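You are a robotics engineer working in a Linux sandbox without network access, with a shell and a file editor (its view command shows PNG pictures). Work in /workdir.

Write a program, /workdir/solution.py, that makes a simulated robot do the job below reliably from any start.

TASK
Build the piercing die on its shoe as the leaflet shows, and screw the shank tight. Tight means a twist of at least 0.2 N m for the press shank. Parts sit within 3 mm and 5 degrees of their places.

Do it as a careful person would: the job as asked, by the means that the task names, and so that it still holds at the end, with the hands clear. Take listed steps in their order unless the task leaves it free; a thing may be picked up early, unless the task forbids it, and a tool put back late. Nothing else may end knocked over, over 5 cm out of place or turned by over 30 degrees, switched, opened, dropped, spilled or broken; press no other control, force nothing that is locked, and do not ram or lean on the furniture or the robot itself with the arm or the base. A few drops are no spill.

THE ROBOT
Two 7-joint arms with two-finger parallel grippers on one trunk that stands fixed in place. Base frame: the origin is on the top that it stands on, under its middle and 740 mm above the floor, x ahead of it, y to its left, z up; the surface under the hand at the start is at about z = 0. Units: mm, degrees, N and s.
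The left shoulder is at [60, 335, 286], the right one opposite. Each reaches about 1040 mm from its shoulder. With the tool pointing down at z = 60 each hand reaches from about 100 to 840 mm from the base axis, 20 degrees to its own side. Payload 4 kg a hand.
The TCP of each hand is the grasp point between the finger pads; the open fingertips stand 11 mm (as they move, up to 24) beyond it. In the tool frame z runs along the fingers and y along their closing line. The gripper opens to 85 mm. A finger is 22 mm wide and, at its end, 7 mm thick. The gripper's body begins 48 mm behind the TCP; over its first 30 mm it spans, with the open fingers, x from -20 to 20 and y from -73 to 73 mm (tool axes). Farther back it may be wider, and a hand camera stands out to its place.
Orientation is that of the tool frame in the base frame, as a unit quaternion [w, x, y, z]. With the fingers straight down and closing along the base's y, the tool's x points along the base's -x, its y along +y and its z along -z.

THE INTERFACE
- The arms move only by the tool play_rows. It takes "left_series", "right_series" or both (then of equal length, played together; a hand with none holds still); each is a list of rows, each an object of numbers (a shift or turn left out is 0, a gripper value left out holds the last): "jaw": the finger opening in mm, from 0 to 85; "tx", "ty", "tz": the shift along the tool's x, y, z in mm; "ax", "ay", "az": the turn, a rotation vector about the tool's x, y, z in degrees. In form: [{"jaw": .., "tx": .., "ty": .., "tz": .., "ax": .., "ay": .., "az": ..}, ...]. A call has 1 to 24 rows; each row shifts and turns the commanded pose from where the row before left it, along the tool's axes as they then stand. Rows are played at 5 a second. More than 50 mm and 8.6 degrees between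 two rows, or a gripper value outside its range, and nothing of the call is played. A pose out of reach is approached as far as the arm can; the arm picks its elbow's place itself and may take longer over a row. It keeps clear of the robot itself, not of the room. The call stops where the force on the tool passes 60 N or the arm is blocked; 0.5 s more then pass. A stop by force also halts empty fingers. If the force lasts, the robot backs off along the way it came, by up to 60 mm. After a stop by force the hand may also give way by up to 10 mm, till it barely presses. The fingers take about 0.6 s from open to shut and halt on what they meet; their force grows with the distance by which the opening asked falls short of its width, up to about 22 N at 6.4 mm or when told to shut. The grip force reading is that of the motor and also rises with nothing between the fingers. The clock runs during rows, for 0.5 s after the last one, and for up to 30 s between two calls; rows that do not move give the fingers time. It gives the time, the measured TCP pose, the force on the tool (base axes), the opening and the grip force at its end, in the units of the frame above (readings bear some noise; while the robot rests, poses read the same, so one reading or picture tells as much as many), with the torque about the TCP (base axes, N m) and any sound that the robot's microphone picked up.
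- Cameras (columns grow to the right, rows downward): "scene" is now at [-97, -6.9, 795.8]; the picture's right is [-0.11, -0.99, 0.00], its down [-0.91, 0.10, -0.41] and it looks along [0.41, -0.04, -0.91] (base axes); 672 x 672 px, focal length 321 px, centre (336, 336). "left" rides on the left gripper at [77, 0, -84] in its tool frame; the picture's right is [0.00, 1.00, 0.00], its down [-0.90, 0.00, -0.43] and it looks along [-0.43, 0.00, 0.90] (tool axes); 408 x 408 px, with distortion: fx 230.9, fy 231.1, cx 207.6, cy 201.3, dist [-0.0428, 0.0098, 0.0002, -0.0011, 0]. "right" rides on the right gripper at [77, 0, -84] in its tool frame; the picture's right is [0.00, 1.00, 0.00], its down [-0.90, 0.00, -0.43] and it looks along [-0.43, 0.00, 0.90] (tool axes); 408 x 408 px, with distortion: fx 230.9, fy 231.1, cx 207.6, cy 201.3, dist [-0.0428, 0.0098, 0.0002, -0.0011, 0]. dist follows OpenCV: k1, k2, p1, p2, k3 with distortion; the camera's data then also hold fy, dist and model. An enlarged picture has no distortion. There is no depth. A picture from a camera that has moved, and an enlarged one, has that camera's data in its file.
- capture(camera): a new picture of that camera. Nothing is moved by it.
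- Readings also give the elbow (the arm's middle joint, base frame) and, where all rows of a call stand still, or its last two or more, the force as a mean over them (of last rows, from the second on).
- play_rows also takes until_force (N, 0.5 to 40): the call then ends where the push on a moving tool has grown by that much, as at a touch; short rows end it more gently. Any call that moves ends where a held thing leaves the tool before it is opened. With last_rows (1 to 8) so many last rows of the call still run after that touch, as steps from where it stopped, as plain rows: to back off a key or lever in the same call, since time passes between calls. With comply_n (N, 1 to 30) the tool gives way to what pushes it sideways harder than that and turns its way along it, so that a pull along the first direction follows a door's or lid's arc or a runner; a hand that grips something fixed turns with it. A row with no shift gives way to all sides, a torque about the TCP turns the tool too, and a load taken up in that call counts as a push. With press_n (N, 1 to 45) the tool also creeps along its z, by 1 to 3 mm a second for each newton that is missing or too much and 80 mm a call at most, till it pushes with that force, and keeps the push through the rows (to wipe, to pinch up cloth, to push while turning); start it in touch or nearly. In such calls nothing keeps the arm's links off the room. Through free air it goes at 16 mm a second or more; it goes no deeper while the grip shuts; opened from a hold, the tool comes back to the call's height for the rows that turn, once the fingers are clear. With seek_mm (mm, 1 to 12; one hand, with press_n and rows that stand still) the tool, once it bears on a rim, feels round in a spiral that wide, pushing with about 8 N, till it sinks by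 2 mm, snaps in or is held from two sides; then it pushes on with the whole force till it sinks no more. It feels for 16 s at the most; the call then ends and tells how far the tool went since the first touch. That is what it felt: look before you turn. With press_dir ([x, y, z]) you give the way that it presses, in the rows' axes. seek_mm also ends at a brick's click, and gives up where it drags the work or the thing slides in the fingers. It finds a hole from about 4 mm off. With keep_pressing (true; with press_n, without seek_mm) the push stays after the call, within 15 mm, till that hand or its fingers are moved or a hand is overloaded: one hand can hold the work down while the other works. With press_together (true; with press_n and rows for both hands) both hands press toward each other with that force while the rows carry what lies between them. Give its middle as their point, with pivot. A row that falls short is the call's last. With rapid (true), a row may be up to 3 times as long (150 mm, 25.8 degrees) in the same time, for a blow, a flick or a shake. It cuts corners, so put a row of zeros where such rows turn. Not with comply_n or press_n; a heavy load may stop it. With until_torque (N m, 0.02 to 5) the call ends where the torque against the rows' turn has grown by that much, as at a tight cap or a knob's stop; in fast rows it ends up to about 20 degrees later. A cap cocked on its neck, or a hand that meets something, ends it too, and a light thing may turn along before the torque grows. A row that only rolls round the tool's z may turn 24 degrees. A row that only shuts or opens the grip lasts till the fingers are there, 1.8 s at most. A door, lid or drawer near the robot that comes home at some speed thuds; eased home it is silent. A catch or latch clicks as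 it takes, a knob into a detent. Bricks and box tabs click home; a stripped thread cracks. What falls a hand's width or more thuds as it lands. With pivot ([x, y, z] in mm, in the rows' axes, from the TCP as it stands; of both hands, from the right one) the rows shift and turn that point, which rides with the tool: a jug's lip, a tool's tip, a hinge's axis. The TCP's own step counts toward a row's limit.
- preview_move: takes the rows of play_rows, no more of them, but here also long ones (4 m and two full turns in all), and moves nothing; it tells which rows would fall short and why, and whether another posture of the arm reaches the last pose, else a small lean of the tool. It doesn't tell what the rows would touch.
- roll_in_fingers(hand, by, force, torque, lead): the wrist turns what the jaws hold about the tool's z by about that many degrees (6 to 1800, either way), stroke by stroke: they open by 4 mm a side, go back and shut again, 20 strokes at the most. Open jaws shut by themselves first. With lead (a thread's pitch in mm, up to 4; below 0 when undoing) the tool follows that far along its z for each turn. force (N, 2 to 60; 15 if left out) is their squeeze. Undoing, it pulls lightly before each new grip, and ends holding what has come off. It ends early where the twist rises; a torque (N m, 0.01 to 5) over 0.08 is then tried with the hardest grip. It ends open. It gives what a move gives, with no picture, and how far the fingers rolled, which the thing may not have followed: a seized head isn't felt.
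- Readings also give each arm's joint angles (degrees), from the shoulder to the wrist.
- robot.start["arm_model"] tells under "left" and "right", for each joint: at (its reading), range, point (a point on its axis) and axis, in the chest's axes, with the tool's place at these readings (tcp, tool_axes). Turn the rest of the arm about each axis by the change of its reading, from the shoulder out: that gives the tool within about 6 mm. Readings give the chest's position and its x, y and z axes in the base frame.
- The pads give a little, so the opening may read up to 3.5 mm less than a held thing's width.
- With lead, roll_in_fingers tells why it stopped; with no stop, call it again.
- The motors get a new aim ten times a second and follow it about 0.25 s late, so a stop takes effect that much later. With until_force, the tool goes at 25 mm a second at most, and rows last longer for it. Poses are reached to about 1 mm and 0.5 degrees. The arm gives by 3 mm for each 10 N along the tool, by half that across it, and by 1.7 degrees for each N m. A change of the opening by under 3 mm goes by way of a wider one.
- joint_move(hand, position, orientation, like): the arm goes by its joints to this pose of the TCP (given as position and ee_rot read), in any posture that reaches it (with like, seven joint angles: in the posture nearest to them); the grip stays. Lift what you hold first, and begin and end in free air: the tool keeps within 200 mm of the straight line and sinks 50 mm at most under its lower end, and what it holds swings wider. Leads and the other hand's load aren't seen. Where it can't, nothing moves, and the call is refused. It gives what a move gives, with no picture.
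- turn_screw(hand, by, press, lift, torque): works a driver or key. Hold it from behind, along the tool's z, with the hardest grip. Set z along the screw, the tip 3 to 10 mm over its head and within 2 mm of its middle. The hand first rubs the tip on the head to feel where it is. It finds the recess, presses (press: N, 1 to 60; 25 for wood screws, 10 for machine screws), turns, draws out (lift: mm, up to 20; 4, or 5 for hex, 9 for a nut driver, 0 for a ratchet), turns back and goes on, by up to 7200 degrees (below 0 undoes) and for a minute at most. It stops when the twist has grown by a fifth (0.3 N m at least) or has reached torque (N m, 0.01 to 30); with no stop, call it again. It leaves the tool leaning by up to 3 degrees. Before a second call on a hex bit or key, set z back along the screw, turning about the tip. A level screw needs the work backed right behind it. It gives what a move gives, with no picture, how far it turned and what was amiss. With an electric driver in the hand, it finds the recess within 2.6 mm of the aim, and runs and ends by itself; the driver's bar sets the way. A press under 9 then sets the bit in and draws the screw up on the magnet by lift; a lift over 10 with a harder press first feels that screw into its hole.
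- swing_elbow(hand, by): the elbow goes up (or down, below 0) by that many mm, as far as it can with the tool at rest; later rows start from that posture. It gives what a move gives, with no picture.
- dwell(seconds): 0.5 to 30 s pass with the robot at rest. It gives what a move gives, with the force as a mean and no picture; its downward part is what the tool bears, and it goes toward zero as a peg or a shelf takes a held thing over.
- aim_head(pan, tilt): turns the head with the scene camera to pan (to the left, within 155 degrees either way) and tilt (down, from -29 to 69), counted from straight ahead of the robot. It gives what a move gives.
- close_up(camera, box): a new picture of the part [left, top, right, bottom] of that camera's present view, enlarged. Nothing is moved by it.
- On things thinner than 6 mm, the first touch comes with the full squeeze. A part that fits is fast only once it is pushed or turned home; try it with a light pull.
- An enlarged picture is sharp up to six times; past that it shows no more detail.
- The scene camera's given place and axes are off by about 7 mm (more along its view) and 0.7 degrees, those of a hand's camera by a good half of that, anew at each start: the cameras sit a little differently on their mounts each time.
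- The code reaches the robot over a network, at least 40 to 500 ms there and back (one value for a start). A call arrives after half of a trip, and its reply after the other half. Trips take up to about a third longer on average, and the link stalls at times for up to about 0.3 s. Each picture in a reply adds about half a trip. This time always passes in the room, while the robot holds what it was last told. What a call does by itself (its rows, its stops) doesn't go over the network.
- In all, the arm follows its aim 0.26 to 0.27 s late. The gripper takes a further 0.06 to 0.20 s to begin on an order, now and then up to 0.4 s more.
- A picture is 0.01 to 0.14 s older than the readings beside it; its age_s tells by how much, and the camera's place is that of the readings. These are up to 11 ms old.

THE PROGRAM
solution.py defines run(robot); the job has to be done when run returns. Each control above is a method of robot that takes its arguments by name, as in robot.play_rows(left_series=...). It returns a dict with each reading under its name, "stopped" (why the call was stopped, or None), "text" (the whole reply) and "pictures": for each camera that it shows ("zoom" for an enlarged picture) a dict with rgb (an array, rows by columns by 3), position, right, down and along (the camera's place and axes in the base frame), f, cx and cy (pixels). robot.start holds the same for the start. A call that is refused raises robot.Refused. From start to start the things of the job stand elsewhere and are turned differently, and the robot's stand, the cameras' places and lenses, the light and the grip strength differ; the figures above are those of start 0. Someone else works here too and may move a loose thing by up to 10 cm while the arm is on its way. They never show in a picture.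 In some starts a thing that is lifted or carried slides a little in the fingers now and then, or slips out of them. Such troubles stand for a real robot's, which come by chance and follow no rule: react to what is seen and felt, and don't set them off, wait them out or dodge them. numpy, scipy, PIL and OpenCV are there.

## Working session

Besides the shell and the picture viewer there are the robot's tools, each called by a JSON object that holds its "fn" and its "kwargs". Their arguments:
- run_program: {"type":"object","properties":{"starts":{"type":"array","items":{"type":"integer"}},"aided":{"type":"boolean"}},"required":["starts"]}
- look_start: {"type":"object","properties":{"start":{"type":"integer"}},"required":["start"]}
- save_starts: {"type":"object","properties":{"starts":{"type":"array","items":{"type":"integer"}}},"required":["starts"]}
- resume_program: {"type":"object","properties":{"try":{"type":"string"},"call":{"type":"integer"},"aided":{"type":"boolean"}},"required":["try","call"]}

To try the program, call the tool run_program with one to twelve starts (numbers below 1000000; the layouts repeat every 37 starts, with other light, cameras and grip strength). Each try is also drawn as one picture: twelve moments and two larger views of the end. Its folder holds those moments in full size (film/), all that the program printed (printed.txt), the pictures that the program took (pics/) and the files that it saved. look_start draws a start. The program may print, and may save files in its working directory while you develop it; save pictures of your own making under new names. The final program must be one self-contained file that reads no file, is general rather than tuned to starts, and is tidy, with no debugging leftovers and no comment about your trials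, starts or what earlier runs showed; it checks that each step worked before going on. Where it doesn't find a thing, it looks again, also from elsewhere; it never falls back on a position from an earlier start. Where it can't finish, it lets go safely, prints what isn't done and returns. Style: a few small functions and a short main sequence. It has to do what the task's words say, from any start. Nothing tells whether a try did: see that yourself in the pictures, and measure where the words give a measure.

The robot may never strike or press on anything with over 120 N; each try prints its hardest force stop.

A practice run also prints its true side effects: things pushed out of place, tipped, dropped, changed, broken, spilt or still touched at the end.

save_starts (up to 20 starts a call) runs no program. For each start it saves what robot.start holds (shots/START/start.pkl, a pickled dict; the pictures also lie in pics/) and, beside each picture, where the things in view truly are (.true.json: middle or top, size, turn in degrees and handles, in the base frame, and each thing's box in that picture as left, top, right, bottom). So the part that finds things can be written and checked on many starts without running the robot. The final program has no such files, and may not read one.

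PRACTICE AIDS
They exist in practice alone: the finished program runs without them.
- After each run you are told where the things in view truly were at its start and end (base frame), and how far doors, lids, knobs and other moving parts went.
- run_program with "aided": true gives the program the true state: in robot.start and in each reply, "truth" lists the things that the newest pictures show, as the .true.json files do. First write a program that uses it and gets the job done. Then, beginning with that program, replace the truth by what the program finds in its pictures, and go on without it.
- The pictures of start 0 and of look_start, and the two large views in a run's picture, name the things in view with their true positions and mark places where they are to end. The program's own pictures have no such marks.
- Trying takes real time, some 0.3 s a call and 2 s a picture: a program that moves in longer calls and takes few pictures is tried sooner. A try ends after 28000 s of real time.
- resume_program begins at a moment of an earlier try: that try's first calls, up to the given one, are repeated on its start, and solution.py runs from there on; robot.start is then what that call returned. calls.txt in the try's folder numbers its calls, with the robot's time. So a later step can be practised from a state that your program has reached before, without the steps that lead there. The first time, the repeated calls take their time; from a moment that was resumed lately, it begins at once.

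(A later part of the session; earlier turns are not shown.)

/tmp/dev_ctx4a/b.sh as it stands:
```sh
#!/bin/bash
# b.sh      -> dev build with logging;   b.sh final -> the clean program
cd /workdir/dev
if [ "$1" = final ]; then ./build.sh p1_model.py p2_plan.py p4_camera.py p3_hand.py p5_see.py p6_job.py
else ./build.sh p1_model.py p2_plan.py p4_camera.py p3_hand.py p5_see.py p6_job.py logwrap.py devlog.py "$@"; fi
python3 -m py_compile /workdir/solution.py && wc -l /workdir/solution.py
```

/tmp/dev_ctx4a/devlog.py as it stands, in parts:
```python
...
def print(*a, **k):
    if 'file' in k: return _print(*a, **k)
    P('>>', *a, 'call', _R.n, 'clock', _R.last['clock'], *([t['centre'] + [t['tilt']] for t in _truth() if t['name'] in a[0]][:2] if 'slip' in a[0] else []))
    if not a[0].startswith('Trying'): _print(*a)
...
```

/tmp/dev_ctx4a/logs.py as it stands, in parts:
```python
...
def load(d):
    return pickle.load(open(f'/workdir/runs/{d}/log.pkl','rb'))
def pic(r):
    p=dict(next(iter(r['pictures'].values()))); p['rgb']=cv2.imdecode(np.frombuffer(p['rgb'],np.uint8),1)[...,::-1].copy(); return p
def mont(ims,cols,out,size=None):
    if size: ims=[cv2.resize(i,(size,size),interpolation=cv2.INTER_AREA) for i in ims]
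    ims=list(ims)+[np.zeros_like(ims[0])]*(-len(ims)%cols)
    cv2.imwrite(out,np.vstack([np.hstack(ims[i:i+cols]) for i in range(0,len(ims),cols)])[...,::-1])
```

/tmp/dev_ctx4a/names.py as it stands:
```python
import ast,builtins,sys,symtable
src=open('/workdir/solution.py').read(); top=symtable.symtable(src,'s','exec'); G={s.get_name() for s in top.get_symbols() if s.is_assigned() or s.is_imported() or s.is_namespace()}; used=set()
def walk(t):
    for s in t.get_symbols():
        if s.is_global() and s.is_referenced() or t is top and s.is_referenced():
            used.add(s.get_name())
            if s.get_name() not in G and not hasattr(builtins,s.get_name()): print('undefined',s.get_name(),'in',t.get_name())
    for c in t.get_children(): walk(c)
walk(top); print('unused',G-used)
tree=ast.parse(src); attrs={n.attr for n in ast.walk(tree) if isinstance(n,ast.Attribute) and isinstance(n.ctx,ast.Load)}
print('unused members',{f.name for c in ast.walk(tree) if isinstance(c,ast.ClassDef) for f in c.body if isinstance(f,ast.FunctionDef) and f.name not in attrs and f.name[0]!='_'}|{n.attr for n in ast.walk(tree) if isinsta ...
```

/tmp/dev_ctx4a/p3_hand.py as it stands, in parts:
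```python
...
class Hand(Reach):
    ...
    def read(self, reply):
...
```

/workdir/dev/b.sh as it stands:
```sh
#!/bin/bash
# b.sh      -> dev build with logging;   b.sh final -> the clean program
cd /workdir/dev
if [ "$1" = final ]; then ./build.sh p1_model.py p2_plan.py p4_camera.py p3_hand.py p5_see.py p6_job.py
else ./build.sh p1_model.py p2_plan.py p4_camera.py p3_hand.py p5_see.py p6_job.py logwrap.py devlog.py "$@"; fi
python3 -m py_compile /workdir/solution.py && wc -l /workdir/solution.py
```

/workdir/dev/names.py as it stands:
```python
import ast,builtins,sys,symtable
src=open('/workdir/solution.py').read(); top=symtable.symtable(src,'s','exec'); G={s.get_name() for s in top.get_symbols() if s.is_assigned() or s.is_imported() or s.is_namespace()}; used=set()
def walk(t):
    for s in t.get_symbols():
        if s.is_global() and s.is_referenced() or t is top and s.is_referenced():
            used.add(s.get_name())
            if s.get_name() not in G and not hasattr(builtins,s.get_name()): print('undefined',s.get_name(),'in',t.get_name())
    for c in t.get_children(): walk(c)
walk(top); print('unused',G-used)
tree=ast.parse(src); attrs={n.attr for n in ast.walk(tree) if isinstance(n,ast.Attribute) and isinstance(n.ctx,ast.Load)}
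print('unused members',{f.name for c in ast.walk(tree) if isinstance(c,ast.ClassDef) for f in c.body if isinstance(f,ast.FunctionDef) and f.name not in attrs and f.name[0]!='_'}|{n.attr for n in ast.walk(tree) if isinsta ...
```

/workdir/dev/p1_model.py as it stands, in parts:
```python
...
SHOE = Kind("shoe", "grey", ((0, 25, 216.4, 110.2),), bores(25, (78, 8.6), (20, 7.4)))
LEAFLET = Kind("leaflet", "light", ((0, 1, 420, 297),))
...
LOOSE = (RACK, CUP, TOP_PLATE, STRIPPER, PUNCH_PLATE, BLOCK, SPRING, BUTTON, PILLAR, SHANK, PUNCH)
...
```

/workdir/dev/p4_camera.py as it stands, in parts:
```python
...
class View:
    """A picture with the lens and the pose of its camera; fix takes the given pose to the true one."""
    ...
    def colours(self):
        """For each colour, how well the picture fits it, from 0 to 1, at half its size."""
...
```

View /tmp/m.png

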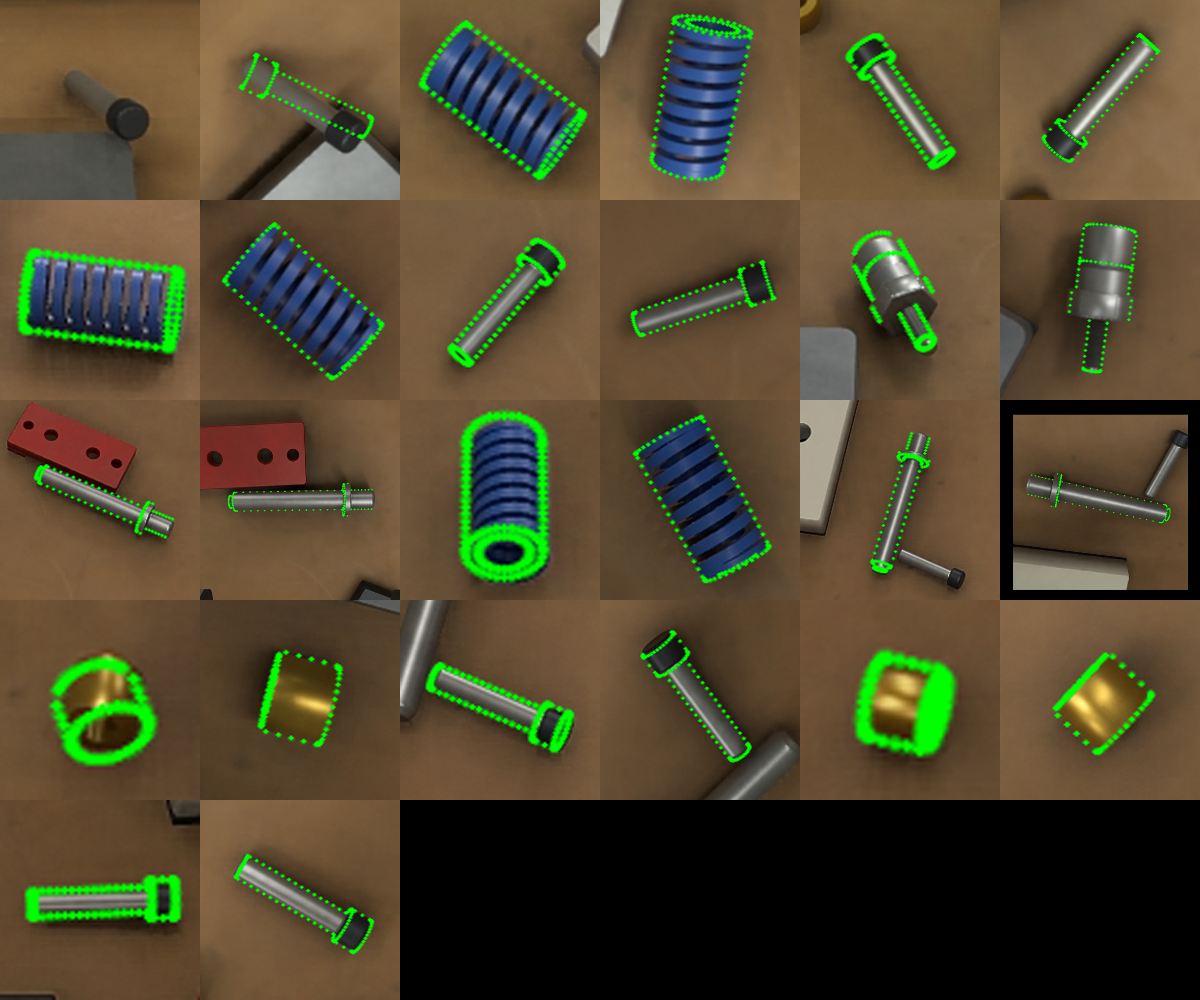

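```bash
cd /workdir; diff -r /tmp/dev_bak5 dev | grep -v pyc | head -80
```

```text
diff -r /tmp/dev_bak5/p2_plan.py dev/p2_plan.py
301a302,303
>     for part in parts:
>         arms[0].scene.forget(part)      # so that it is looked for anew
diff -r /tmp/dev_bak5/p5_see.py dev/p5_see.py
83c83
<              for z in np.linspace(bottom + 2, top - 2, 3 + (top - bottom) // 20)]
---
>              for z in np.linspace(bottom + 2, top - 2, 5)]
102c102,104
<     shape = view.agreement(pixels, normals, 0.45 * scale) if upright(pose) else contrast(view, kind, pose[None], 1 + 1.5 / scale, others)[0]
---
>     shape = view.agreement(pixels, normals, 0.45 * scale)
>     if not upright(pose):
>         shape = contrast(view, kind, pose[None], 1 + 1.5 / scale, others)[0] ** 2 * (0.85 + 0.25 * shape)
189c191,192
<         if fits_in(kind, pose, others):
---
>         axis = apply(pose, np.linspace((0, 0, 0), (0, 0, kind.height), 7))
>         if fits_in(kind, pose, others) and (upright(pose) or in_sight(view, axis, others).all()):
268a272
>     found = []
270,271d273
<         if not scene.lacks(kind):
<             return
274,276c276,281
<             score -= 0.1 * sum(thing.kind is kind and apart(thing.pose, pose) < 15 for thing in scene.gone)
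<             if score > SEEN and scene.lacks(kind) and fits_in(kind, pose, scene.solids(but=bearer)):
<                 scene.things.append(Thing(kind, pose))
---
>             let_downs = sum(thing.kind is kind and np.abs(thing.pose - pose)[2, 2] < 0.5 and apart(thing.pose, pose) < 15
>                             for thing in scene.gone)
>             found.append((score - 0.1 * let_downs, pose, bearer))
>     for score, pose, bearer in sorted(found, key=lambda each: -each[0]):
>         if score > SEEN and scene.lacks(kind) and fits_in(kind, pose, scene.solids(but=bearer)):
>             scene.things.append(Thing(kind, pose))
289c294
<     for kind in LOOSE:
---
>     for kind in filter(scene.lacks, LOOSE):
```

```bash
cd /workdir; export OMP_NUM_THREADS=1; dev/b.sh; python3 dev/names.py 2>&1 | grep -v _R | head; cat dev/mock.py | head -60
```

```text
1560 /workdir/solution.py
unused {'_tm'}
unused members set()
import sys,pickle,json,os,copy,numpy as np
os.makedirs('/tmp/mock',exist_ok=True); os.chdir('/tmp/mock')
exec(open('/workdir/solution.py').read())
exec(open('/workdir/dev/truth.py').read())
def find_shoe(cell):
    T=cell.robot.start['truth']; sh=true_shoe(T); cell.scene.things=[sh]+[true_thing(t) for t in T if t['name']=='leaflet']; cell.scene.bench=solid(sh.pose@shift(y=-60),-200,0,1300,800); return cell.head.mosaic()[1]
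def calibrate(*a): pass
def review(scene,view):
    if len(scene.things)==2: scene.things+=[true_thing(t) for t in _R.start['truth'] if t['name']!='leaflet']
fit=lambda v,k,p,*a,**kw:p
match=lambda *a:1
tint=lambda *a:[1]
class Mock:
    class Refused(Exception): pass
    def __init__(s,n):
        s.start=pickle.load(open(f'/workdir/shots/{n}/start.pkl','rb')); s.T=json.load(open(f'/workdir/shots/{n}/pics/000_scene.true.json'))['things']
        s.start['truth']=copy.deepcopy(s.T); s.st={k:v for k,v in s.start.items() if k!='pictures'}; s.h={n:Hand(s,n,None) for n in('left','right')}; s.held=None; s.t=0
    def rep(s,**k):
        r=dict(s.st,text='',stopped=None,pictures={},clock=round(s.t))
        for n,h in s.h.items():
            x,y,z,w=Rotation.from_matrix(h.pose[:3,:3]).as_quat(); r.update({n+'_position':h.pose[:3,3].tolist(),n+'_ee_rot':[w,x,y,z],n+'_joint angles':(h.joints*h.signs).tolist(),n+'_opening':h.opening})
        if s.held:
            h,t,g=s.held; p=h.pose@g; t['centre']=(p@shift(z=KINDS[t['name']].height/2))[:3,3].tolist(); t['foot_top_z']=[p[2,3],0]; t['yaw']=heading(p)
        r['truth']=copy.deepcopy(s.T); r.update(k); return r
    def play_rows(s,**k):
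        n='left' if 'left_series' in k else 'right'; h=s.h[n]; s.t+=.6+.2*len(k[n+'_series'])
        for r in k[n+'_series']:
            v=[r.get(a,0) for a in('tx','ty','tz','ax','ay','az')]; assert np.linalg.norm(v[:3])<=50 and np.linalg.norm(v[3:])<=8.6; h.pose=h.pose@nudge(v)
            if 'jaw' in r:
                h.opening=r['jaw']; s.held=None
                for t in s.T:
                    if r['jaw']==0 and KINDS[t['name']].width and apart(true_thing(t).pose@shift(z=KINDS[t['name']].grip),h.pose@shift(z=18))<(15 if KINDS[t['name']].round else 55) and (not s.held or t['centre'][2]>s.held[1]['centre'][2]):
                        s.held=(h,t,inv(h.pose)@true_thing(t).pose); h.opening=KINDS[t['name']].width
        h.joints=inverse(h.shoulder,h.pose[None],h.joints[2])[0][0]
        if 'until_torque' in k: return s.rep(**{n+'_ft_torque':[0,0,.3]})
        return s.rep(stopped='touch' if k.get('until_force')==5 else None)
    def joint_move(s,hand,position,orientation,like):
        h=s.h[hand]; w,x,y,z=orientation; h.pose=shift(*position); h.pose[:3,:3]=Rotation.from_quat([x,y,z,w]).as_matrix(); j=h.signs*like; s.t+=1+np.abs(j-h.joints).max()/22; h.joints=j; return s.rep()
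    def capture(s,camera): return s.rep(pictures={camera:s.start['pictures'][camera]})
    def close_up(s,camera,box): return s.rep(pictures={'zoom':s.start['pictures'][camera]})
    def aim_head(s,**k): return s.rep()
    def dwell(s,**k): return s.rep()
    def roll_in_fingers(s,**k): return s.rep(stopped='the twist at the wrist rose to the torque asked for')
run(Mock(int(sys.argv[1]))); print(open('out.txt').read()[-int(sys.argv[2]):])
```

{"fn": "run_program", "kwargs": {"starts": [37,41,43,44,45,49], "aided": true}}

```text
start 37: the program ran to its end; ended at 741 s after 486 calls; force stops 0; side effects: none; picture: runs/017_start37/film.png
truly, at the start (base frame, mm): guide pillar middle [412.0, 313.0, 74.0], turned -72.0 degrees; die button middle [304.0, 107.0, 8.0], turned -121.0 degrees; die spring middle [330.0, 161.0, 25.0], turned -26.0 degrees; round punch middle [488.0, -128.0, 29.0], turned 9.0 degrees; guide pillar middle [426.0, 270.0, 74.0], turned -72.0 degrees; die button middle [116.0, 76.0, 8.0], turned -37.0 degrees; die spring middle [157.0, -34.0, 25.0], turned -67.0 degrees; round punch middle [241.0, 49.0, 29.0], turned -157.0 degrees; die block middle [284.0, 267.0, 8.0], turned 177.0 degrees; stripper bridge middle [272.0, -38.0, 7.0], turned -91.0 degrees; punch plate middle [119.0, -150.0, 8.0], turned -140.0 degrees; top plate middle [285.0, -321.0, 8.0], turned -106.0 degrees; press shank middle [458.0, -369.0, 34.0], turned -85.0 degrees; shank holder middle [475.0, -300.0, 17.0], turned -90.0 degrees; pillar holder middle [430.0, 256.0, 17.0], turned -72.0 degrees; leaflet middle [624.0, -40.0, 133.0], turned -90.0 degrees
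truly, at the end (base frame, mm): guide pillar middle [390.0, -118.0, 66.0], turned -162.0 degrees; die button middle [390.0, -20.0, 33.0], turned -104.0 degrees; die spring middle [389.0, 39.0, 55.0], turned -23.0 degrees; round punch middle [390.0, -20.0, 78.0], turned 42.0 degrees; guide pillar middle [390.0, 38.0, 66.0], turned -132.0 degrees; die spring middle [390.0, -119.0, 55.0], turned -56.0 degrees; round punch middle [390.0, -60.0, 78.0], turned -123.0 degrees; die block middle [390.0, -40.0, 33.0], turned 90.0 degrees; stripper bridge middle [390.0, -40.0, 48.0], turned -90.0 degrees; punch plate middle [390.0, -40.0, 88.0], turned -90.0 degrees; top plate middle [390.0, -40.0, 104.0], turned -90.0 degrees; press shank middle [390.0, -40.0, 120.0], turned -97.0 degrees; leaflet middle [624.0, -40.0, 133.0], turned -90.0 degrees; shank holder middle [475.0, -300.0, 17.0], turned -90.0 degrees; pillar holder middle [430.0, 256.0, 17.0], turned -72.0 degrees
The die is built and its shank is tight.

start 41: the program ran to its end; ended at 843 s after 488 calls; force stops 0; side effects: none; picture: runs/017_start41/film.png
truly, at the start (base frame, mm): guide pillar middle [223.0, 150.0, 74.0], turned -7.0 degrees; die button middle [372.0, -1.0, 8.0], turned -89.0 degrees; die spring middle [425.0, 172.0, 25.0], turned 151.0 degrees; round punch middle [406.0, 45.0, 29.0], turned -11.0 degrees; guide pillar middle [267.0, 144.0, 74.0], turned -7.0 degrees; die button middle [323.0, -9.0, 8.0], turned -49.0 degrees; die spring middle [790.0, -18.0, 25.0], turned -74.0 degrees; round punch middle [193.0, -20.0, 29.0], turned -74.0 degrees; die block middle [256.0, 259.0, 8.0], turned 35.0 degrees; stripper bridge middle [438.0, -239.0, 7.0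], turned 21.0 degrees; punch plate middle [813.0, -204.0, 8.0], turned -123.0 degrees; top plate middle [901.0, 92.0, 8.0], turned -3.0 degrees; press shank middle [563.0, -38.0, 34.0], turned -25.0 degrees; leaflet middle [586.0, 321.0, 133.0], turned 2.0 degrees; pillar holder middle [282.0, 142.0, 17.0], turned -7.0 degrees
truly, at the end (base frame, mm): guide pillar middle [512.0, 90.0, 66.0], turned -22.0 degrees; die button middle [610.0, 89.0, 33.0], turned 44.0 degrees; die spring middle [512.0, 90.0, 55.0], turned 135.0 degrees; round punch middle [610.0, 90.0, 78.0], turned 25.0 degrees; guide pillar middle [668.0, 90.0, 66.0], turned 113.0 degrees; die button middle [570.0, 90.0, 33.0], turned 16.0 degrees; die spring middle [669.0, 90.0, 55.0], turned -75.0 degrees; round punch middle [570.0, 90.0, 78.0], turned -147.0 degrees; die block middle [590.0, 90.0, 33.0], turned 0.0 degrees; stripper bridge middle [590.0, 90.0, 48.0], turned 0.0 degrees; punch plate middle [590.0, 90.0, 88.0], turned 180.0 degrees; top plate middle [590.0, 90.0, 104.0], turned 0.0 degrees; press shank middle [590.0, 90.0, 120.0], turned -9.0 degrees; leaflet middle [586.0, 321.0, 133.0], turned 2.0 degrees; shank holder middle [850.0, 175.0, 17.0], turned 0.0 degrees; pillar holder middle [282.0, 142.0, 17.0], turned -7.0 degrees
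The die is built and its shank is tight.

start 43: the program ran to its end; ended at 876 s after 514 calls; force stops 0; side effects: none; picture: runs/017_start43/film.png
truly, at the start (base frame, mm): guide pillar middle [296.0, 174.0, 74.0], turned -1.0 degrees; die button middle [751.0, 163.0, 8.0], turned -164.0 degrees; die spring middle [631.0, 183.0, 25.0], turned 117.0 degrees; round punch middle [287.0, -29.0, 29.0], turned -37.0 degrees; guide pillar middle [341.0, 173.0, 74.0], turned -1.0 degrees; die button middle [562.0, 171.0, 8.0], turned -64.0 degrees; die spring middle [492.0, -4.0, 25.0], turned -105.0 degrees; round punch middle [299.0, 250.0, 29.0], turned -155.0 degrees; die block middle [617.0, -54.0, 8.0], turned -179.0 degrees; stripper bridge middle [190.0, -37.0, 7.0], turned 12.0 degrees; punch plate middle [864.0, -185.0, 8.0], turned -18.0 degrees; top plate middle [975.0, 14.0, 8.0], turned -111.0 degrees; press shank middle [724.0, 51.0, 34.0], turned -64.0 degrees; leaflet middle [590.0, 323.0, 133.0], turned 0.0 degrees; pillar holder middle [356.0, 173.0, 17.0], turned -1.0 degrees
truly, at the end (base frame, mm): guide pillar middle [512.0, 90.0, 66.0], turned -33.0 degrees; die button middle [570.0, 90.0, 33.0], turned -166.0 degrees; die spring middle [668.0, 90.0, 55.0], turned 118.0 degrees; round punch middle [610.0, 90.0, 78.0], turned -6.0 degrees; guide pillar middle [668.0, 90.0, 66.0], turned -1.0 degrees; die button middle [610.0, 90.0, 33.0], turned 21.0 degrees; die spring middle [512.0, 89.0, 55.0], turned -94.0 degrees; round punch middle [570.0, 89.0, 78.0], turned 157.0 degrees; die block middle [590.0, 90.0, 33.0], turned 180.0 degrees; stripper bridge middle [590.0, 90.0, 48.0], turned 0.0 degrees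; punch plate middle [590.0, 90.0, 88.0], turned 0.0 degrees; top plate middle [590.0, 89.0, 104.0], turned 180.0 degrees; press shank middle [590.0, 90.0, 120.0], turned -49.0 degrees; leaflet middle [590.0, 323.0, 133.0], turned 0.0 degrees; pillar holder middle [356.0, 173.0, 17.0], turned -1.0 degrees; shank holder middle [850.0, 175.0, 17.0], turned 0.0 degrees
The die is built and its shank is tight.

start 44: the program ran to its end; ended at 1258 s after 679 calls; force stops 0; side effects: none; picture: runs/017_start44/film.png
truly, at the start (base frame, mm): guide pillar middle [196.0, 121.0, 74.0], turned 4.0 degrees; die button middle [615.0, -24.0, 8.0], turned 100.0 degrees; die spring middle [528.0, -58.0, 25.0], turned -110.0 degrees; round punch middle [374.0, 165.0, 29.0], turned 59.0 degrees; guide pillar middle [241.0, 124.0, 74.0], turned 4.0 degrees; die button middle [306.0, -108.0, 8.0], turned -9.0 degrees; die spring middle [674.0, 181.0, 25.0], turned 176.0 degrees; round punch middle [354.0, -74.0, 29.0], turned 77.0 degrees; die block middle [246.0, 331.0, 8.0], turned 31.0 degrees; stripper bridge middle [186.0, -19.0, 7.0], turned -83.0 degrees; punch plate middle [845.0, -128.0, 8.0], turned 35.0 degrees; top plate middle [986.0, 112.0, 8.0], turned -85.0 degrees; press shank middle [769.0, 47.0, 34.0], turned 171.0 degrees; leaflet middle [590.0, 323.0, 133.0], turned 0.0 degrees; pillar holder middle [256.0, 125.0, 17.0], turned 4.0 degrees
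truly, at the end (base frame, mm): guide pillar middle [512.0, 90.0, 66.0], turned 5.0 degrees; die button middle [610.0, 90.0, 33.0], turned 137.0 degrees; die spring middle [511.0, 90.0, 55.0], turned -105.0 degrees; round punch middle [610.0, 90.0, 78.0], turned 67.0 degrees; guide pillar middle [668.0, 90.0, 66.0], turned 114.0 degrees; die spring middle [669.0, 90.0, 55.0], turned 155.0 degrees; die block middle [590.0, 90.0, 33.0], turned 0.0 degrees; stripper bridge middle [590.0, 90.0, 48.0], turned 0.0 degrees; punch plate middle [590.0, 90.0, 88.0], turned 0.0 degrees; top plate middle [590.0, 90.0, 104.0], turned 180.0 degrees; press shank middle [590.0, 90.0, 120.0], turned -168.0 degrees; leaflet middle [590.0, 323.0, 133.0], turned 0.0 degrees; shank holder middle [850.0, 175.0, 17.0], turned 0.0 degrees; pillar holder middle [256.0, 125.0, 17.0], turned 4.0 degrees
The die is built and its shank is tight.

start 45: the program ran to its end; ended at 838 s after 470 calls; force stops 0; side effects: none; picture: runs/017_start45/film.png
truly, at the start (base frame, mm): guide pillar middle [262.0, 172.0, 74.0], turned -8.0 degrees; die button middle [418.0, 38.0, 8.0], turned -180.0 degrees; die spring middle [627.0, -135.0, 25.0], turned 171.0 degrees; round punch middle [217.0, 289.0, 29.0], turned 161.0 degrees; guide pillar middle [307.0, 166.0, 74.0], turned -8.0 degrees; die button middle [522.0, 173.0, 8.0], turned 139.0 degrees; die spring middle [686.0, -189.0, 25.0], turned -102.0 degrees; round punch middle [211.0, 85.0, 29.0], turned -52.0 degrees; die block middle [200.0, -104.0, 8.0], turned -53.0 degrees; stripper bridge middle [410.0, -97.0, 7.0], turned -117.0 degrees; punch plate middle [758.0, -39.0, 8.0], turned 162.0 degrees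; top plate middle [907.0, 74.0, 8.0], turned 1.0 degrees; press shank middle [716.0, 176.0, 34.0], turned 57.0 degrees; leaflet middle [590.0, 324.0, 133.0], turned 0.0 degrees; pillar holder middle [322.0, 164.0, 17.0], turned -8.0 degrees
truly, at the end (base frame, mm): guide pillar middle [512.0, 90.0, 66.0], turned 53.0 degrees; die spring middle [668.0, 90.0, 55.0], turned 168.0 degrees; guide pillar middle [668.0, 90.0, 66.0], turned 113.0 degrees; die button middle [610.0, 90.0, 33.0], turned 46.0 degrees; die spring middle [512.0, 90.0, 55.0], turned -90.0 degrees; die block middle [590.0, 90.0, 33.0], turned 0.0 degrees; stripper bridge middle [590.0, 90.0, 48.0], turned -180.0 degrees; punch plate middle [590.0, 90.0, 88.0], turned -180.0 degrees; top plate middle [590.0, 90.0, 104.0], turned 0.0 degrees; press shank middle [590.0, 90.0, 120.0], turned 1.0 degrees; leaflet middle [590.0, 324.0, 133.0], turned 0.0 degrees; shank holder middle [850.0, 175.0, 17.0], turned 0.0 degrees; pillar holder middle [322.0, 164.0, 17.0], turned -8.0 degrees
The die is built and its shank is tight.

start 49: the program ran to its end; ended at 857 s after 508 calls; force stops 0; side effects: none; picture: runs/017_start49/film.png
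truly, at the start (base frame, mm): guide pillar middle [908.0, -181.0, 74.0], turned -175.0 degrees; die button middle [661.0, 93.0, 8.0], turned -82.0 degrees; die spring middle [602.0, 16.0, 25.0], turned -111.0 degrees; round punch middle [659.0, -30.0, 29.0], turned 9.0 degrees; guide pillar middle [863.0, -185.0, 74.0], turned -175.0 degrees; die button middle [556.0, 129.0, 8.0], turned 8.0 degrees; die spring middle [555.0, 228.0, 25.0], turned -121.0 degrees; round punch middle [705.0, -92.0, 29.0], turned -5.0 degrees; die block middle [882.0, 46.0, 8.0], turned -58.0 degrees; stripper bridge middle [615.0, -180.0, 7.0], turned 171.0 degrees; punch plate middle [194.0, 144.0, 8.0], turned 158.0 degrees; top plate middle [278.0, 0.0, 8.0], turned -19.0 degrees; press shank middle [447.0, 74.0, 34.0], turned -131.0 degrees; leaflet middle [510.0, -324.0, 133.0], turned 180.0 degrees; shank holder middle [250.0, -175.0, 17.0], turned 180.0 degrees
truly, at the end (base frame, mm): guide pillar middle [432.0, -90.0, 66.0], turned 156.0 degrees; die button middle [490.0, -90.0, 33.0], turned -106.0 degrees; die spring middle [588.0, -90.0, 55.0], turned -118.0 degrees; guide pillar middle [588.0, -90.0, 66.0], turned 169.0 degrees; die button middle [530.0, -90.0, 33.0], turned -12.0 degrees; die spring middle [432.0, -90.0, 55.0], turned 177.0 degrees; die block middle [510.0, -90.0, 33.0], turned 0.0 degrees; stripper bridge middle [510.0, -90.0, 48.0], turned -180.0 degrees; punch plate middle [510.0, -90.0, 88.0], turned 0.0 degrees; top plate middle [510.0, -90.0, 104.0], turned 0.0 degrees; press shank middle [510.0, -90.0, 120.0], turned -144.0 degrees; leaflet middle [510.0, -324.0, 133.0], turned 180.0 degrees; shank holder middle [250.0, -175.0, 17.0],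 turned 180.0 degrees; pillar holder middle [848.0, -186.0, 17.0], turned -175.0 degrees
The die is built and its shank is tight.
```

```bash
cd /workdir; for s in 37 41 43 44 45 49; do echo "=== $s"; cat runs/017_start$s/out.txt | cut -c1-170; done
```

```text
=== 37
ready shoe [390.  -40.5] yaw 89.9 [-5.6 -8.1 -9.9  0.2 -0.2  0.8] [-2.1 -4.   3.3 -0.3 -0.3  0.1] [-5.4  1.3  1.   0.3  0.2  0.1] clock 70.9
FIND die block call 45
  found; lacks [] call 53 clock 81.5
plan die block l c5 [285. 266.  25.] lean -10  call 58
plan die button l c3 [304. 106.  30.] lean -0  call 88
   pushed die button 0.2
>> Trying again: the die button is not in its seat. call 114 clock 162.9
FIND die button call 115
  found; lacks [] call 124 clock 168.3
plan die button l c5 [118.  75.  30.] lean -10  call 130
   pushed die button 15.3
>> Trying again: the die button stands too high. call 157 clock 210.2
plan die button l c5 [391. -21.  70.] lean -0  call 163
   locate 4 die button m 0.97 err [-0.1 -1.6 -0.7] call 171
plan stripper bridge l c2 [272. -39.  24.] lean -0  call 192
plan guide pillar l c0 [425. 269. 130.] lean -0  call 221
plan guide pillar l c0 [412. 312. 130.] lean -0  call 249
plan die spring l c5 [330. 160.  50.] lean -0  call 277
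   seated m 0.9 err [ 1.1 -1.5  0. ] 0 call 300
plan die spring l c4 [157. -35.  50.] lean -0  call 306
plan punch plate l c2 [ 120. -150.   24.] lean -10  call 335
plan round punch l c2 [ 488. -129.   65.] lean -0  call 362
plan round punch l c2 [241.  49.  65.] lean -0  call 391
plan top plate r c6 [ 287. -319.   25.] lean -20  call 422
   locate 4 top plate m 0.58 err [ 0.8 -0.3  0. ] call 431
plan press shank r c0 [ 458. -370.   69.] lean -0  call 451
   stop 483 roll_in_fingers the twist at the wrist rose to the torque asked for
>> The die is built and its shank is tight. call 485 clock 739.6
=== 41
ready shoe [589.8  89.4] yaw -0.1 [-1.6 -6.7 -2.5 -0.  -0.3 -0.7] [-1.4  2.5 -2.   0.6  0.2 -0.4] [ 4.6 -3.  -4.4 -0.1 -0.1  0.1] clock 73.3
FIND die block call 45
  found; lacks [] call 54 clock 86.3
plan die block r c8 [252. 255.  26.] lean 30  call 60
   held m 0.68 moved [ 0.3 -0.4 -3.7] tilt 0.7 err [-0.9 -0.1  0.7] 2 call 75
plan die button r c4 [370.  -1.  30.] lean 10  call 86
   stop 95 play_rows stopped in row 6 (right hand): the held thing left the tool; the commanded pose is now the measured one
>> Trying again: the die button slipped out of the fingers. call 96 clock 151.1 [379.0, 12.0, 8.0, 0] [323.0, -9.0, 8.0, 0]
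FIND die button call 96
   NEW die button [378.2  12.    0. ] up err [-0.8 -0.   0. ] 0 call 104
  found; lacks [] call 104 clock 154.9
   OFF pillar holder [276.9 142.3   0. ] [-5.1  0.3 -0.5] call 109
plan die button l c3 [379.  12.  30.] lean -0  call 111
plan die button l c3 [322.  -9.  30.] lean -0  call 140
plan stripper bridge l c4 [ 438. -240.   24.] lean -0  call 166
plan guide pillar l c3 [269. 143. 130.] lean -10  call 192
plan guide pillar r c1 [222. 149. 130.] lean -0  call 224
plan die spring r c8 [785. -19.  50.] lean 20  call 252
   OFF pillar holder [293.2 141.2   0. ] [11.2 -0.8 -0.5] call 279
plan die spring r c4 [425. 172.  50.] lean -0  call 281
plan punch plate r c5 [ 810. -208.   25.] lean 30  call 310
   OFF pillar holder [290.9 136.5   0. ] [ 8.9 -5.5 -0.5] call 339
plan round punch r c4 [404.  46.  65.] lean 10  call 341
plan round punch r c3 [192. -21.  65.] lean -0  call 370
   held m 0.59 moved [-0.4  0.  -1.9] tilt 0.2 err [-0.   1.6 -0.9] 0 call 385
plan top plate l c8 [824.  96.  45.] lean 20 DRAG [ -75. -130.] call 402
   dragged err [-16.5  11.4   0. ] yaw -149 21.0 force [1.6 4.1 8.2]
plan top plate r c10 [823.  -8.  25.] lean 40  call 423
plan press shank r c2 [561. -37.  69.] lean 10  call 452
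   stop 485 roll_in_fingers the twist at the wrist rose to the torque asked for
>> The die is built and its shank is tight. call 487 clock 841.5
=== 43
ready shoe [590.   89.3] yaw -0.0 [  2.7 -11.6 -10.1   0.1   0.2  -0.1] [ 4.7 -1.2  9.  -0.   0.1  0.3] [ 4.1  3.  -5.4 -0.1  0.1 -0. ] clock 69.6
FIND die block call 45
  found; lacks ['guide pillar'] call 54 clock 83.3
   OFF pillar holder [906.9 380.1   0. ] [550.9 207.1  -0.5] call 58
plan die block r c2 [617. -55.  24.] lean -0  call 60
plan die button l c4 [562. 170.  30.] lean -0  call 91
plan die button l c4 [748. 163.  30.] lean 10  call 121
plan stripper bridge l c2 [190. -38.  24.] lean -0  call 150
FIND guide pillar call 173
   GONE pillar holder [908.  379.8   0. ] err None call 195
   NEW pillar holder [360.1 172.4   0. ] up err [ 4.1 -0.6 -0.5] 0 call 197
   NEW guide pillar [340.7 172.6  13. ] up err [-0.3 -0.4  0. ] 0 call 214
   NEW guide pillar [295.6 174.1  13. ] up err [-0.4  0.1  0. ] 0 call 216
  found; lacks [] call 216 clock 300.6
plan guide pillar r c3 [336. 172. 130.] lean 20  call 221
plan guide pillar r c2 [295. 172. 130.] lean 10  call 250
   locate 4 guide pillar m 0.57 err [-0.6 -0.4  0. ] call 259
plan die spring l c4 [631. 182.  50.] lean -0  call 282
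plan die spring l c4 [492.  -5.  50.] lean -0  call 311
plan punch plate r c9 [ 857. -183.   25.] lean 40  call 343
plan round punch r c4 [284. -29.  65.] lean 10  call 371
plan round punch r c5 [298. 245.  65.] lean 20  call 400
plan top plate r c9 [938. -62.  44.] lean 45 DRAG [-130.  -75.] call 429
   dragged err [-7.9 -3.9  0. ] yaw 47 -134.0 force [1.8 1.4 8.2]
plan top plate r c16 [856. -96.  24.] lean 50  call 445
plan press shank l c3 [722.  50.  69.] lean 10  call 479
   held m 0.52 moved [-0.1 -0.3 -4.3] tilt 0.2 err [-0.2 -0.  -4.9] 1 call 491
   held m 0.63 moved [0.1 0.1 4.5] tilt 0.1 err [-0.2 -0.7  0.2] 1 call 494
   stop 511 roll_in_fingers the twist at the wrist rose to the torque asked for
>> The die is built and its shank is tight. call 513 clock 874.6
=== 44
ready shoe [589.7  89.2] yaw -0.0 [-3.5 -6.6 -3.4  0.4  0.5  0.3] [ 1.3  6.9  2.1  0.  -0.  -0.1] [-0.7 -0.5  8.6 -0.2 -0.   0.4] clock 71.1
FIND die block call 47
  found; lacks ['guide pillar'] call 56 clock 84.2
   OFF pillar holder [909.  380.8   0. ] [653.  255.8  -0.5] call 60
plan die block r c14 [220. 309.  45.] lean 35 DRAG [  75. -130.] call 62
   dragged err [ 10.9 -13.1   0. ] yaw 76 74.0 force [-1.1  7.4  6.9]
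plan die block r c5 [290. 224.  26.] lean 20  call 77
plan die button r c4 [612. -24.  30.] lean 10  call 108
>> Trying again: the die button is not where it was. call 116 clock 193.1
FIND die button call 117
   NEW die button [572.9 -82.7   0. ] up err [-0.1 -1.7  0. ] 0 call 126
  found; lacks ['guide pillar'] call 126 clock 199.9
plan die button l c3 [572. -82.  30.] lean -0  call 132
plan die button l c3 [ 306. -109.   30.] lean -0  call 161
plan stripper bridge l c2 [186. -20.  24.] lean -0  call 190
FIND guide pillar call 217
   OFF pillar holder [908.3 379.9   0. ] [652.3 254.9  -0.5] call 230
   GONE pillar holder [908.3 379.9   0. ] err None call 234
   NEW pillar holder [254.9 124.5   0. ] up err [-1.1 -0.5 -0.5] 0 call 238
   NEW guide pillar [239.8 123.   13. ] up err [-0.2 -1.   0. ] 0 call 238
   REFUSED joint_move it found no way there; nothing moved {'hand': '', 'position': array([128., 265., 222.]), 'orientation': '', 'like': array([-11., -17., -20., 138., -
   REFUSED joint_move it found no way there; nothing moved {'hand': '', 'position': array([128., 265., 222.]), 'orientation': '', 'like': array([-11., -17., -20., 138., -
   REFUSED joint_move it found no way there; nothing moved {'hand': '', 'position': array([128., 265., 222.]), 'orientation': '', 'like': array([-11., -17., -20., 138., -
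   REFUSED joint_move it found no way there; nothing moved {'hand': '', 'position': array([128., 265., 222.]), 'orientation': '', 'like': array([-11., -17., -20., 138., -
>> Trying again: the left arm did not get where it was sent. call 259 clock 377.4
FIND guide pillar call 259
   NEW guide pillar [194.3 120.8  13. ] up err [-1.7 -0.2  0. ] 0 call 269
  found; lacks [] call 269 clock 385.1
plan guide pillar l c3 [242. 122. 130.] lean -10  call 276
plan guide pillar r c0 [196. 120. 130.] lean -0  call 308
   held m 0.56 moved [ 0.  -0.4 -3.8] tilt 0.1 err [-0.4 -0.1  0.1] 0 call 325
plan die spring l c4 [674. 180.  50.] lean -0  call 340
   seated m 0.87 err [-1.3 -0.8  0. ] 0 call 363
plan die spring l c4 [528. -59.  50.] lean -0  call 369
plan punch plate r c8 [ 825. -143.   25.] lean 30  call 404
plan round punch r c4 [372. 163.  65.] lean 10  call 437
plan round punch r c3 [353. -74.  65.] lean -0  call 466
plan top plate l c22 [969. 190.  44.] lean 45 DRAG [-25. -43.] call 498
   dragged err [-1.6 -1.8  0. ] yaw 106 -75.0 force [-1.3  2.5  8.6]
plan top plate r c21 [983.  -8.  41.] lean 58 DRAG [-130.  -75.] call 515
   dragged err [-26.8   8.6   0. ] yaw 66 -129.0 force [4.  1.2 8.8]
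   GONE top plate [898.2  -7.4   0. ] err [-25.8   9.6   0. ] call 528
   NEW top plate [923.2 -17.5  -0. ] up err [-0.8 -0.5 -0. ] 0 call 528
>> Trying again: the top plate is not where it was. call 528 clock 831.5
plan top plate r c7 [869. -79.  45.] lean 35 DRAG [-130.  -75.] call 534
   dragged err [-10.5  -1.5  -0. ] yaw 39 -144.0 force [3.7 1.9 9. ]
plan top plate r c7 [ 810. -106.   25.] lean 30  call 548
   stop 561 joint_move stopped (right hand): the held thing left the tool; the commanded pose is now the measured one
>> Trying again: the top plate slipped out of the fingers. call 562 clock 905.9 [776.0, -67.0, 8.0, 0]
FIND top plate call 562
   NEW top plate [775.3 -68.3   0. ] up err [-0.7 -1.3  0. ] 0 call 571
  found; lacks [] call 571 clock 911.0
plan top plate r c5 [773. -69.  25.] lean 20  call 577
   locate 12 press shank m 0.59 err [-0.2  0.2  0. ] call 608
plan press shank r c5 [765.  41.  69.] lean 30  call 609
   held m 0.64 moved [0.2 0.  3.5] tilt 0.0 err [ 0.4 -0.1  3.3] 0 call 621
   held m 0.76 moved [ 0.1 -0.4  1.1] tilt 0.2 err [0.3 0.7 4. ] 0 call 624
   seek 630 ['the right tool went since the first touch: [-0.3, 2.7, -0.7]']
>> Trying again: the right hand was held up on its way. call 633 clock 1007.0
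plan press shank r c1 [590.  88. 165.] lean 10  call 638
   stop 672 roll_in_fingers it turns too hard, or the strokes slip, at about 0.30 N m
>> The die is built and its shank is tight. call 674 clock 1256.8
=== 45
ready shoe [590.   89.8] yaw -0.1 [ 3.1 -9.6 -7.2 -0.   0.2 -0.3] [-3.  -1.5  3.2 -0.4  0.2 -0.3] [-0.7 -0.4  7.  -0.2 -0.1 -0.1] clock 81.0
FIND die block call 47
  found; lacks [] call 56 clock 93.8
plan die block l c2 [ 200. -104.   24.] lean -0  call 63
   GONE die button [417.5  37.9   0. ] err [-0.5 -0.1  0. ] call 90
plan die button l c3 [522. 173.  30.] lean -0  call 92
FIND die button call 116
   NEW die button [417.5  38.    0. ] up err [-0.5 -0.   0. ] 0 call 125
  found; lacks [] call 125 clock 194.2
plan die button l c3 [418.  38.  30.] lean -0  call 132
plan stripper bridge l c2 [410. -97.  24.] lean -0  call 161
plan guide pillar l c2 [309. 165. 130.] lean -10  call 192
plan guide pillar l c3 [264. 171. 130.] lean -10  call 222
plan die spring l c7 [ 626. -133.   50.] lean 10  call 252
plan die spring r c4 [ 686. -189.   50.] lean -0  call 283
plan punch plate r c4 [755. -37.  25.] lean 20  call 313
plan round punch r c4 [209.  85.  65.] lean 10  call 343
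plan round punch r c7 [218. 283.  65.] lean 30  call 372
plan top plate l c19 [896.  74.  24.] lean 50  call 407
plan press shank l c1 [716. 176.  69.] lean -0  call 438
   locate 4 press shank m 0.56 err [ 0.  -0.2  0. ] call 446
   stop 467 roll_in_fingers the twist at the wrist rose to the torque asked for
>> The die is built and its shank is tight. call 469 clock 836.5
=== 49
ready shoe [510.2 -90. ] yaw -0.2 [ -1.6 -10.5  -5.7  -0.5   0.1  -0.2] [-1.6 -1.6  5.   0.1 -0.6  0.3] [-4.8  1.3 -1.1 -0.4 -0.3  0.3] clock 70.9
FIND die block call 45
  found; lacks ['guide pillar'] call 55 clock 83.4
plan die block l c7 [860.  75.  45.] lean 35 DRAG [-130.   75.] call 61
   dragged err [-4.3  5.9  0. ] yaw 138 -53.0 force [ 2.1 -1.8  7.7]
plan die block l c5 [761. 124.  26.] lean 20  call 75
plan die button l c3 [556. 129.  30.] lean -0  call 106
plan die button l c2 [661.  93.  30.] lean -0  call 136
   stop 160 play_rows stopped in row 2 (left hand): it sank and bears again, or is held from two sides; the commanded pose is now th
   seek 160 ['the left tool went since the first touch: [-1.8, -1.1, -6.2]', 'stopped in row 2 (left hand): it sank and bears again, or is held from two sides; the comman
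plan stripper bridge r c7 [ 637. -184.   24.] lean -0  call 171
   held m 0.31 moved [ 0.  -0.1 -0.3] tilt 1.3 err [-0.4 -0.1  1.1] 3 call 183
FIND guide pillar call 196
   NEW guide pillar [ 864.1 -184.7   13. ] up err [1.1 0.3 0. ] 0 call 214
   REFUSED joint_move it found no way there; nothing moved {'hand': '', 'position': array([  97., -265.,  222.]), 'orientation': '', 'like': array([  8., -18., -20., 139.
   REFUSED joint_move it found no way there; nothing moved {'hand': '', 'position': array([  97., -265.,  222.]), 'orientation': '', 'like': array([  8., -18., -20., 139.
   REFUSED joint_move it found no way there; nothing moved {'hand': '', 'position': array([  97., -265.,  222.]), 'orientation': '', 'like': array([  8., -18., -20., 139.
   REFUSED joint_move it found no way there; nothing moved {'hand': '', 'position': array([  97., -265.,  222.]), 'orientation': '', 'like': array([  8., -18., -20., 139.
>> Trying again: the right arm did not get where it was sent. call 221 clock 339.8
   NEW guide pillar [ 908.1 -181.    13. ] up err [ 0.1 -0.   0. ] 0 call 224
plan guide pillar r c5 [ 857. -187.  130.] lean 30  call 226
plan guide pillar r c6 [ 899. -181.  129.] lean 40  call 256
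plan die spring r c4 [602.  16.  50.] lean -0  call 290
plan die spring l c4 [555. 228.  50.] lean -0  call 320
plan punch plate r c1 [194. 144.  23.] lean -0  call 354
plan round punch r c3 [659. -30.  65.] lean -0  call 383
plan round punch r c4 [703. -93.  65.] lean 10  call 411
plan top plate r c2 [278.  -0.  23.] lean -0  call 439
plan press shank r c0 [448.  74.  69.] lean -0  call 468
   stop 501 roll_in_fingers the twist at the wrist rose to the torque asked for
>> The die is built and its shank is tight. call 503 clock 856.1
```

```bash
cd /workdir; export OMP_NUM_THREADS=1; cat dev/logs.py dev/calls.py | head -50; python3 dev/calls.py 017_start44 618 640; cat > /tmp/s1.py <<'E'
exec(open('/workdir/dev/vt.py').read())
K={k.name:k for k in LOOSE+(SHOE,LEAFLET)}
def calls(d): return [None]+[e for e in load(d) if e[2]]
ims=[]
def add(d,n):
    L=calls(d)
    while L[n][0]!='close_up': n-=1
    v=View(pic(L[n][2]),np.eye(4)); print(d,n,L[n][3]['tag'], 'mean',v.rgb.mean((0,1)))
    ims.append(v.rgb); ims.append(np.dstack([cv2.pyrUp((v.colours[c]*255).astype(np.uint8)) for c in('brass','wood','grey')]))
add('017_start37',114); add('017_start37',157); add('017_start45',90); add('017_start44',621); add('017_start44',624); add('017_start43',491)
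mont(ims,4,'/tmp/m.png',330)
E
python3 /tmp/s1.py
```

```text
import pickle,cv2,numpy as np
def load(d):
    return pickle.load(open(f'/workdir/runs/{d}/log.pkl','rb'))
def pic(r):
    p=dict(next(iter(r['pictures'].values()))); p['rgb']=cv2.imdecode(np.frombuffer(p['rgb'],np.uint8),1)[...,::-1].copy(); return p
def mont(ims,cols,out,size=None):
    if size: ims=[cv2.resize(i,(size,size),interpolation=cv2.INTER_AREA) for i in ims]
    ims=list(ims)+[np.zeros_like(ims[0])]*(-len(ims)%cols)
    cv2.imwrite(out,np.vstack([np.hstack(ims[i:i+cols]) for i in range(0,len(ims),cols)])[...,::-1])
import sys
exec(open('/workdir/dev/logs.py').read())
np.set_printoptions(suppress=True,precision=1,linewidth=200)
L=[e for e in load(sys.argv[1]) if e[2]]
for j in range(int(sys.argv[2]),min(len(L),int(sys.argv[3]))+1):
    n,k,r,t=L[j-1]
    if 'left_position' in r:
        h=k.get('hand') or ('left' if 'left_series' in k else 'right'); S=k.get(h+'_series',[])
        print(j,n[:5],h[0],len(S) or '',[a for a in k if a[:5] in('until','press','seek_')][:1] or '',S[0].get('jaw','') if S else '',r[h+'_position'],r[h+'_opening'],'F',r[h+'_contact_force'],'T',r[h+'_ft_torque'][2],np.round(r[h+'_joint angles']).astype(int) if len(sys.argv)>4 else '',(r['stopped'] or '').split(';')[0][-60:])
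    else: print(j,n,t and t['tag'])
618 play_ r 1  0.0 [765.7, 41.4, 68.4] 24.6 F [-0.1, 0.8, -0.5] T -0.01  
619 play_ r 4   [765.4, 41.6, 97.6] 24.6 F [0.6, 0.1, -1.4] T -0.01  
620 play_ r 6   [767.6, 42.8, 228.2] 24.6 F [-0.8, -0.7, -2.5] T 0.0  
621 close_up held
622 joint r    [589.5, 82.1, 225.2] 24.6 F [0.3, -0.5, -1.2] T -0.02  
623 play_ r 1   [591.1, 81.9, 196.9] 24.6 F [0.3, 0.0, -2.0] T 0.01  
624 close_up held
625 play_ r 2   [588.8, 83.0, 182.0] 24.6 F [-0.3, 0.5, -1.8] T 0.0  
626 play_ r 1   [588.4, 81.9, 182.1] 24.6 F [0.3, 0.6, -1.5] T 0.01  
627 play_ r 1   [590.2, 82.0, 182.2] 24.6 F [0.3, 0.2, -1.7] T -0.01  
628 play_ r 1   [589.9, 82.0, 182.3] 24.6 F [0.3, 0.9, -1.6] T 0.0  
629 play_ r 5 ['until_force']  [589.2, 83.0, 163.4] 24.6 F [0.2, -1.8, 3.3] T -0.01  
630 play_ r 2 ['seek_mm']  [589.0, 85.7, 162.6] 24.6 F [3.4, -3.2, 6.5] T -0.02  
631 play_ r 1  35.0 [589.0, 85.6, 162.6] 35.4 F [-0.4, -0.3, 0.2] T -0.02  
632 play_ r 3   [584.7, 87.8, 205.3] 35.4 F [0.9, -0.6, -0.9] T 0.02  
633 play_ r 3   [584.6, 87.8, 204.9] 35.4 F [0.3, 0.7, -1.0] T -0.02  
634 play_ r 1  43.0 [584.6, 87.8, 204.9] 43.0 F [0.6, 0.4, -0.6] T -0.04  
635 joint r    [589.9, 87.5, 228.8] 43.0 F [-0.7, -0.4, 0.8] T 0.01  
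636 close_up hover
637 close_up hover
638 play_ r 1   [590.2, 87.3, 228.8] 43.0 F [0.1, 0.8, -0.1] T 0.0  
639 play_ r 1   [589.1, 88.7, 209.6] 43.0 F [0.4, -0.3, 0.0] T -0.01  
640 close_up low
017_start37 111 seated mean [100.2 101.6  96. ]
017_start37 154 seated mean [75.8 74.6 66. ]
017_start45 90 hover mean [108.4  97.3  81. ]
017_start44 621 held mean [86.7 72.9 56.9]
017_start44 624 held mean [66.  70.4 56.3]
017_start43 491 held mean [50.4 49.2 39.4]
```

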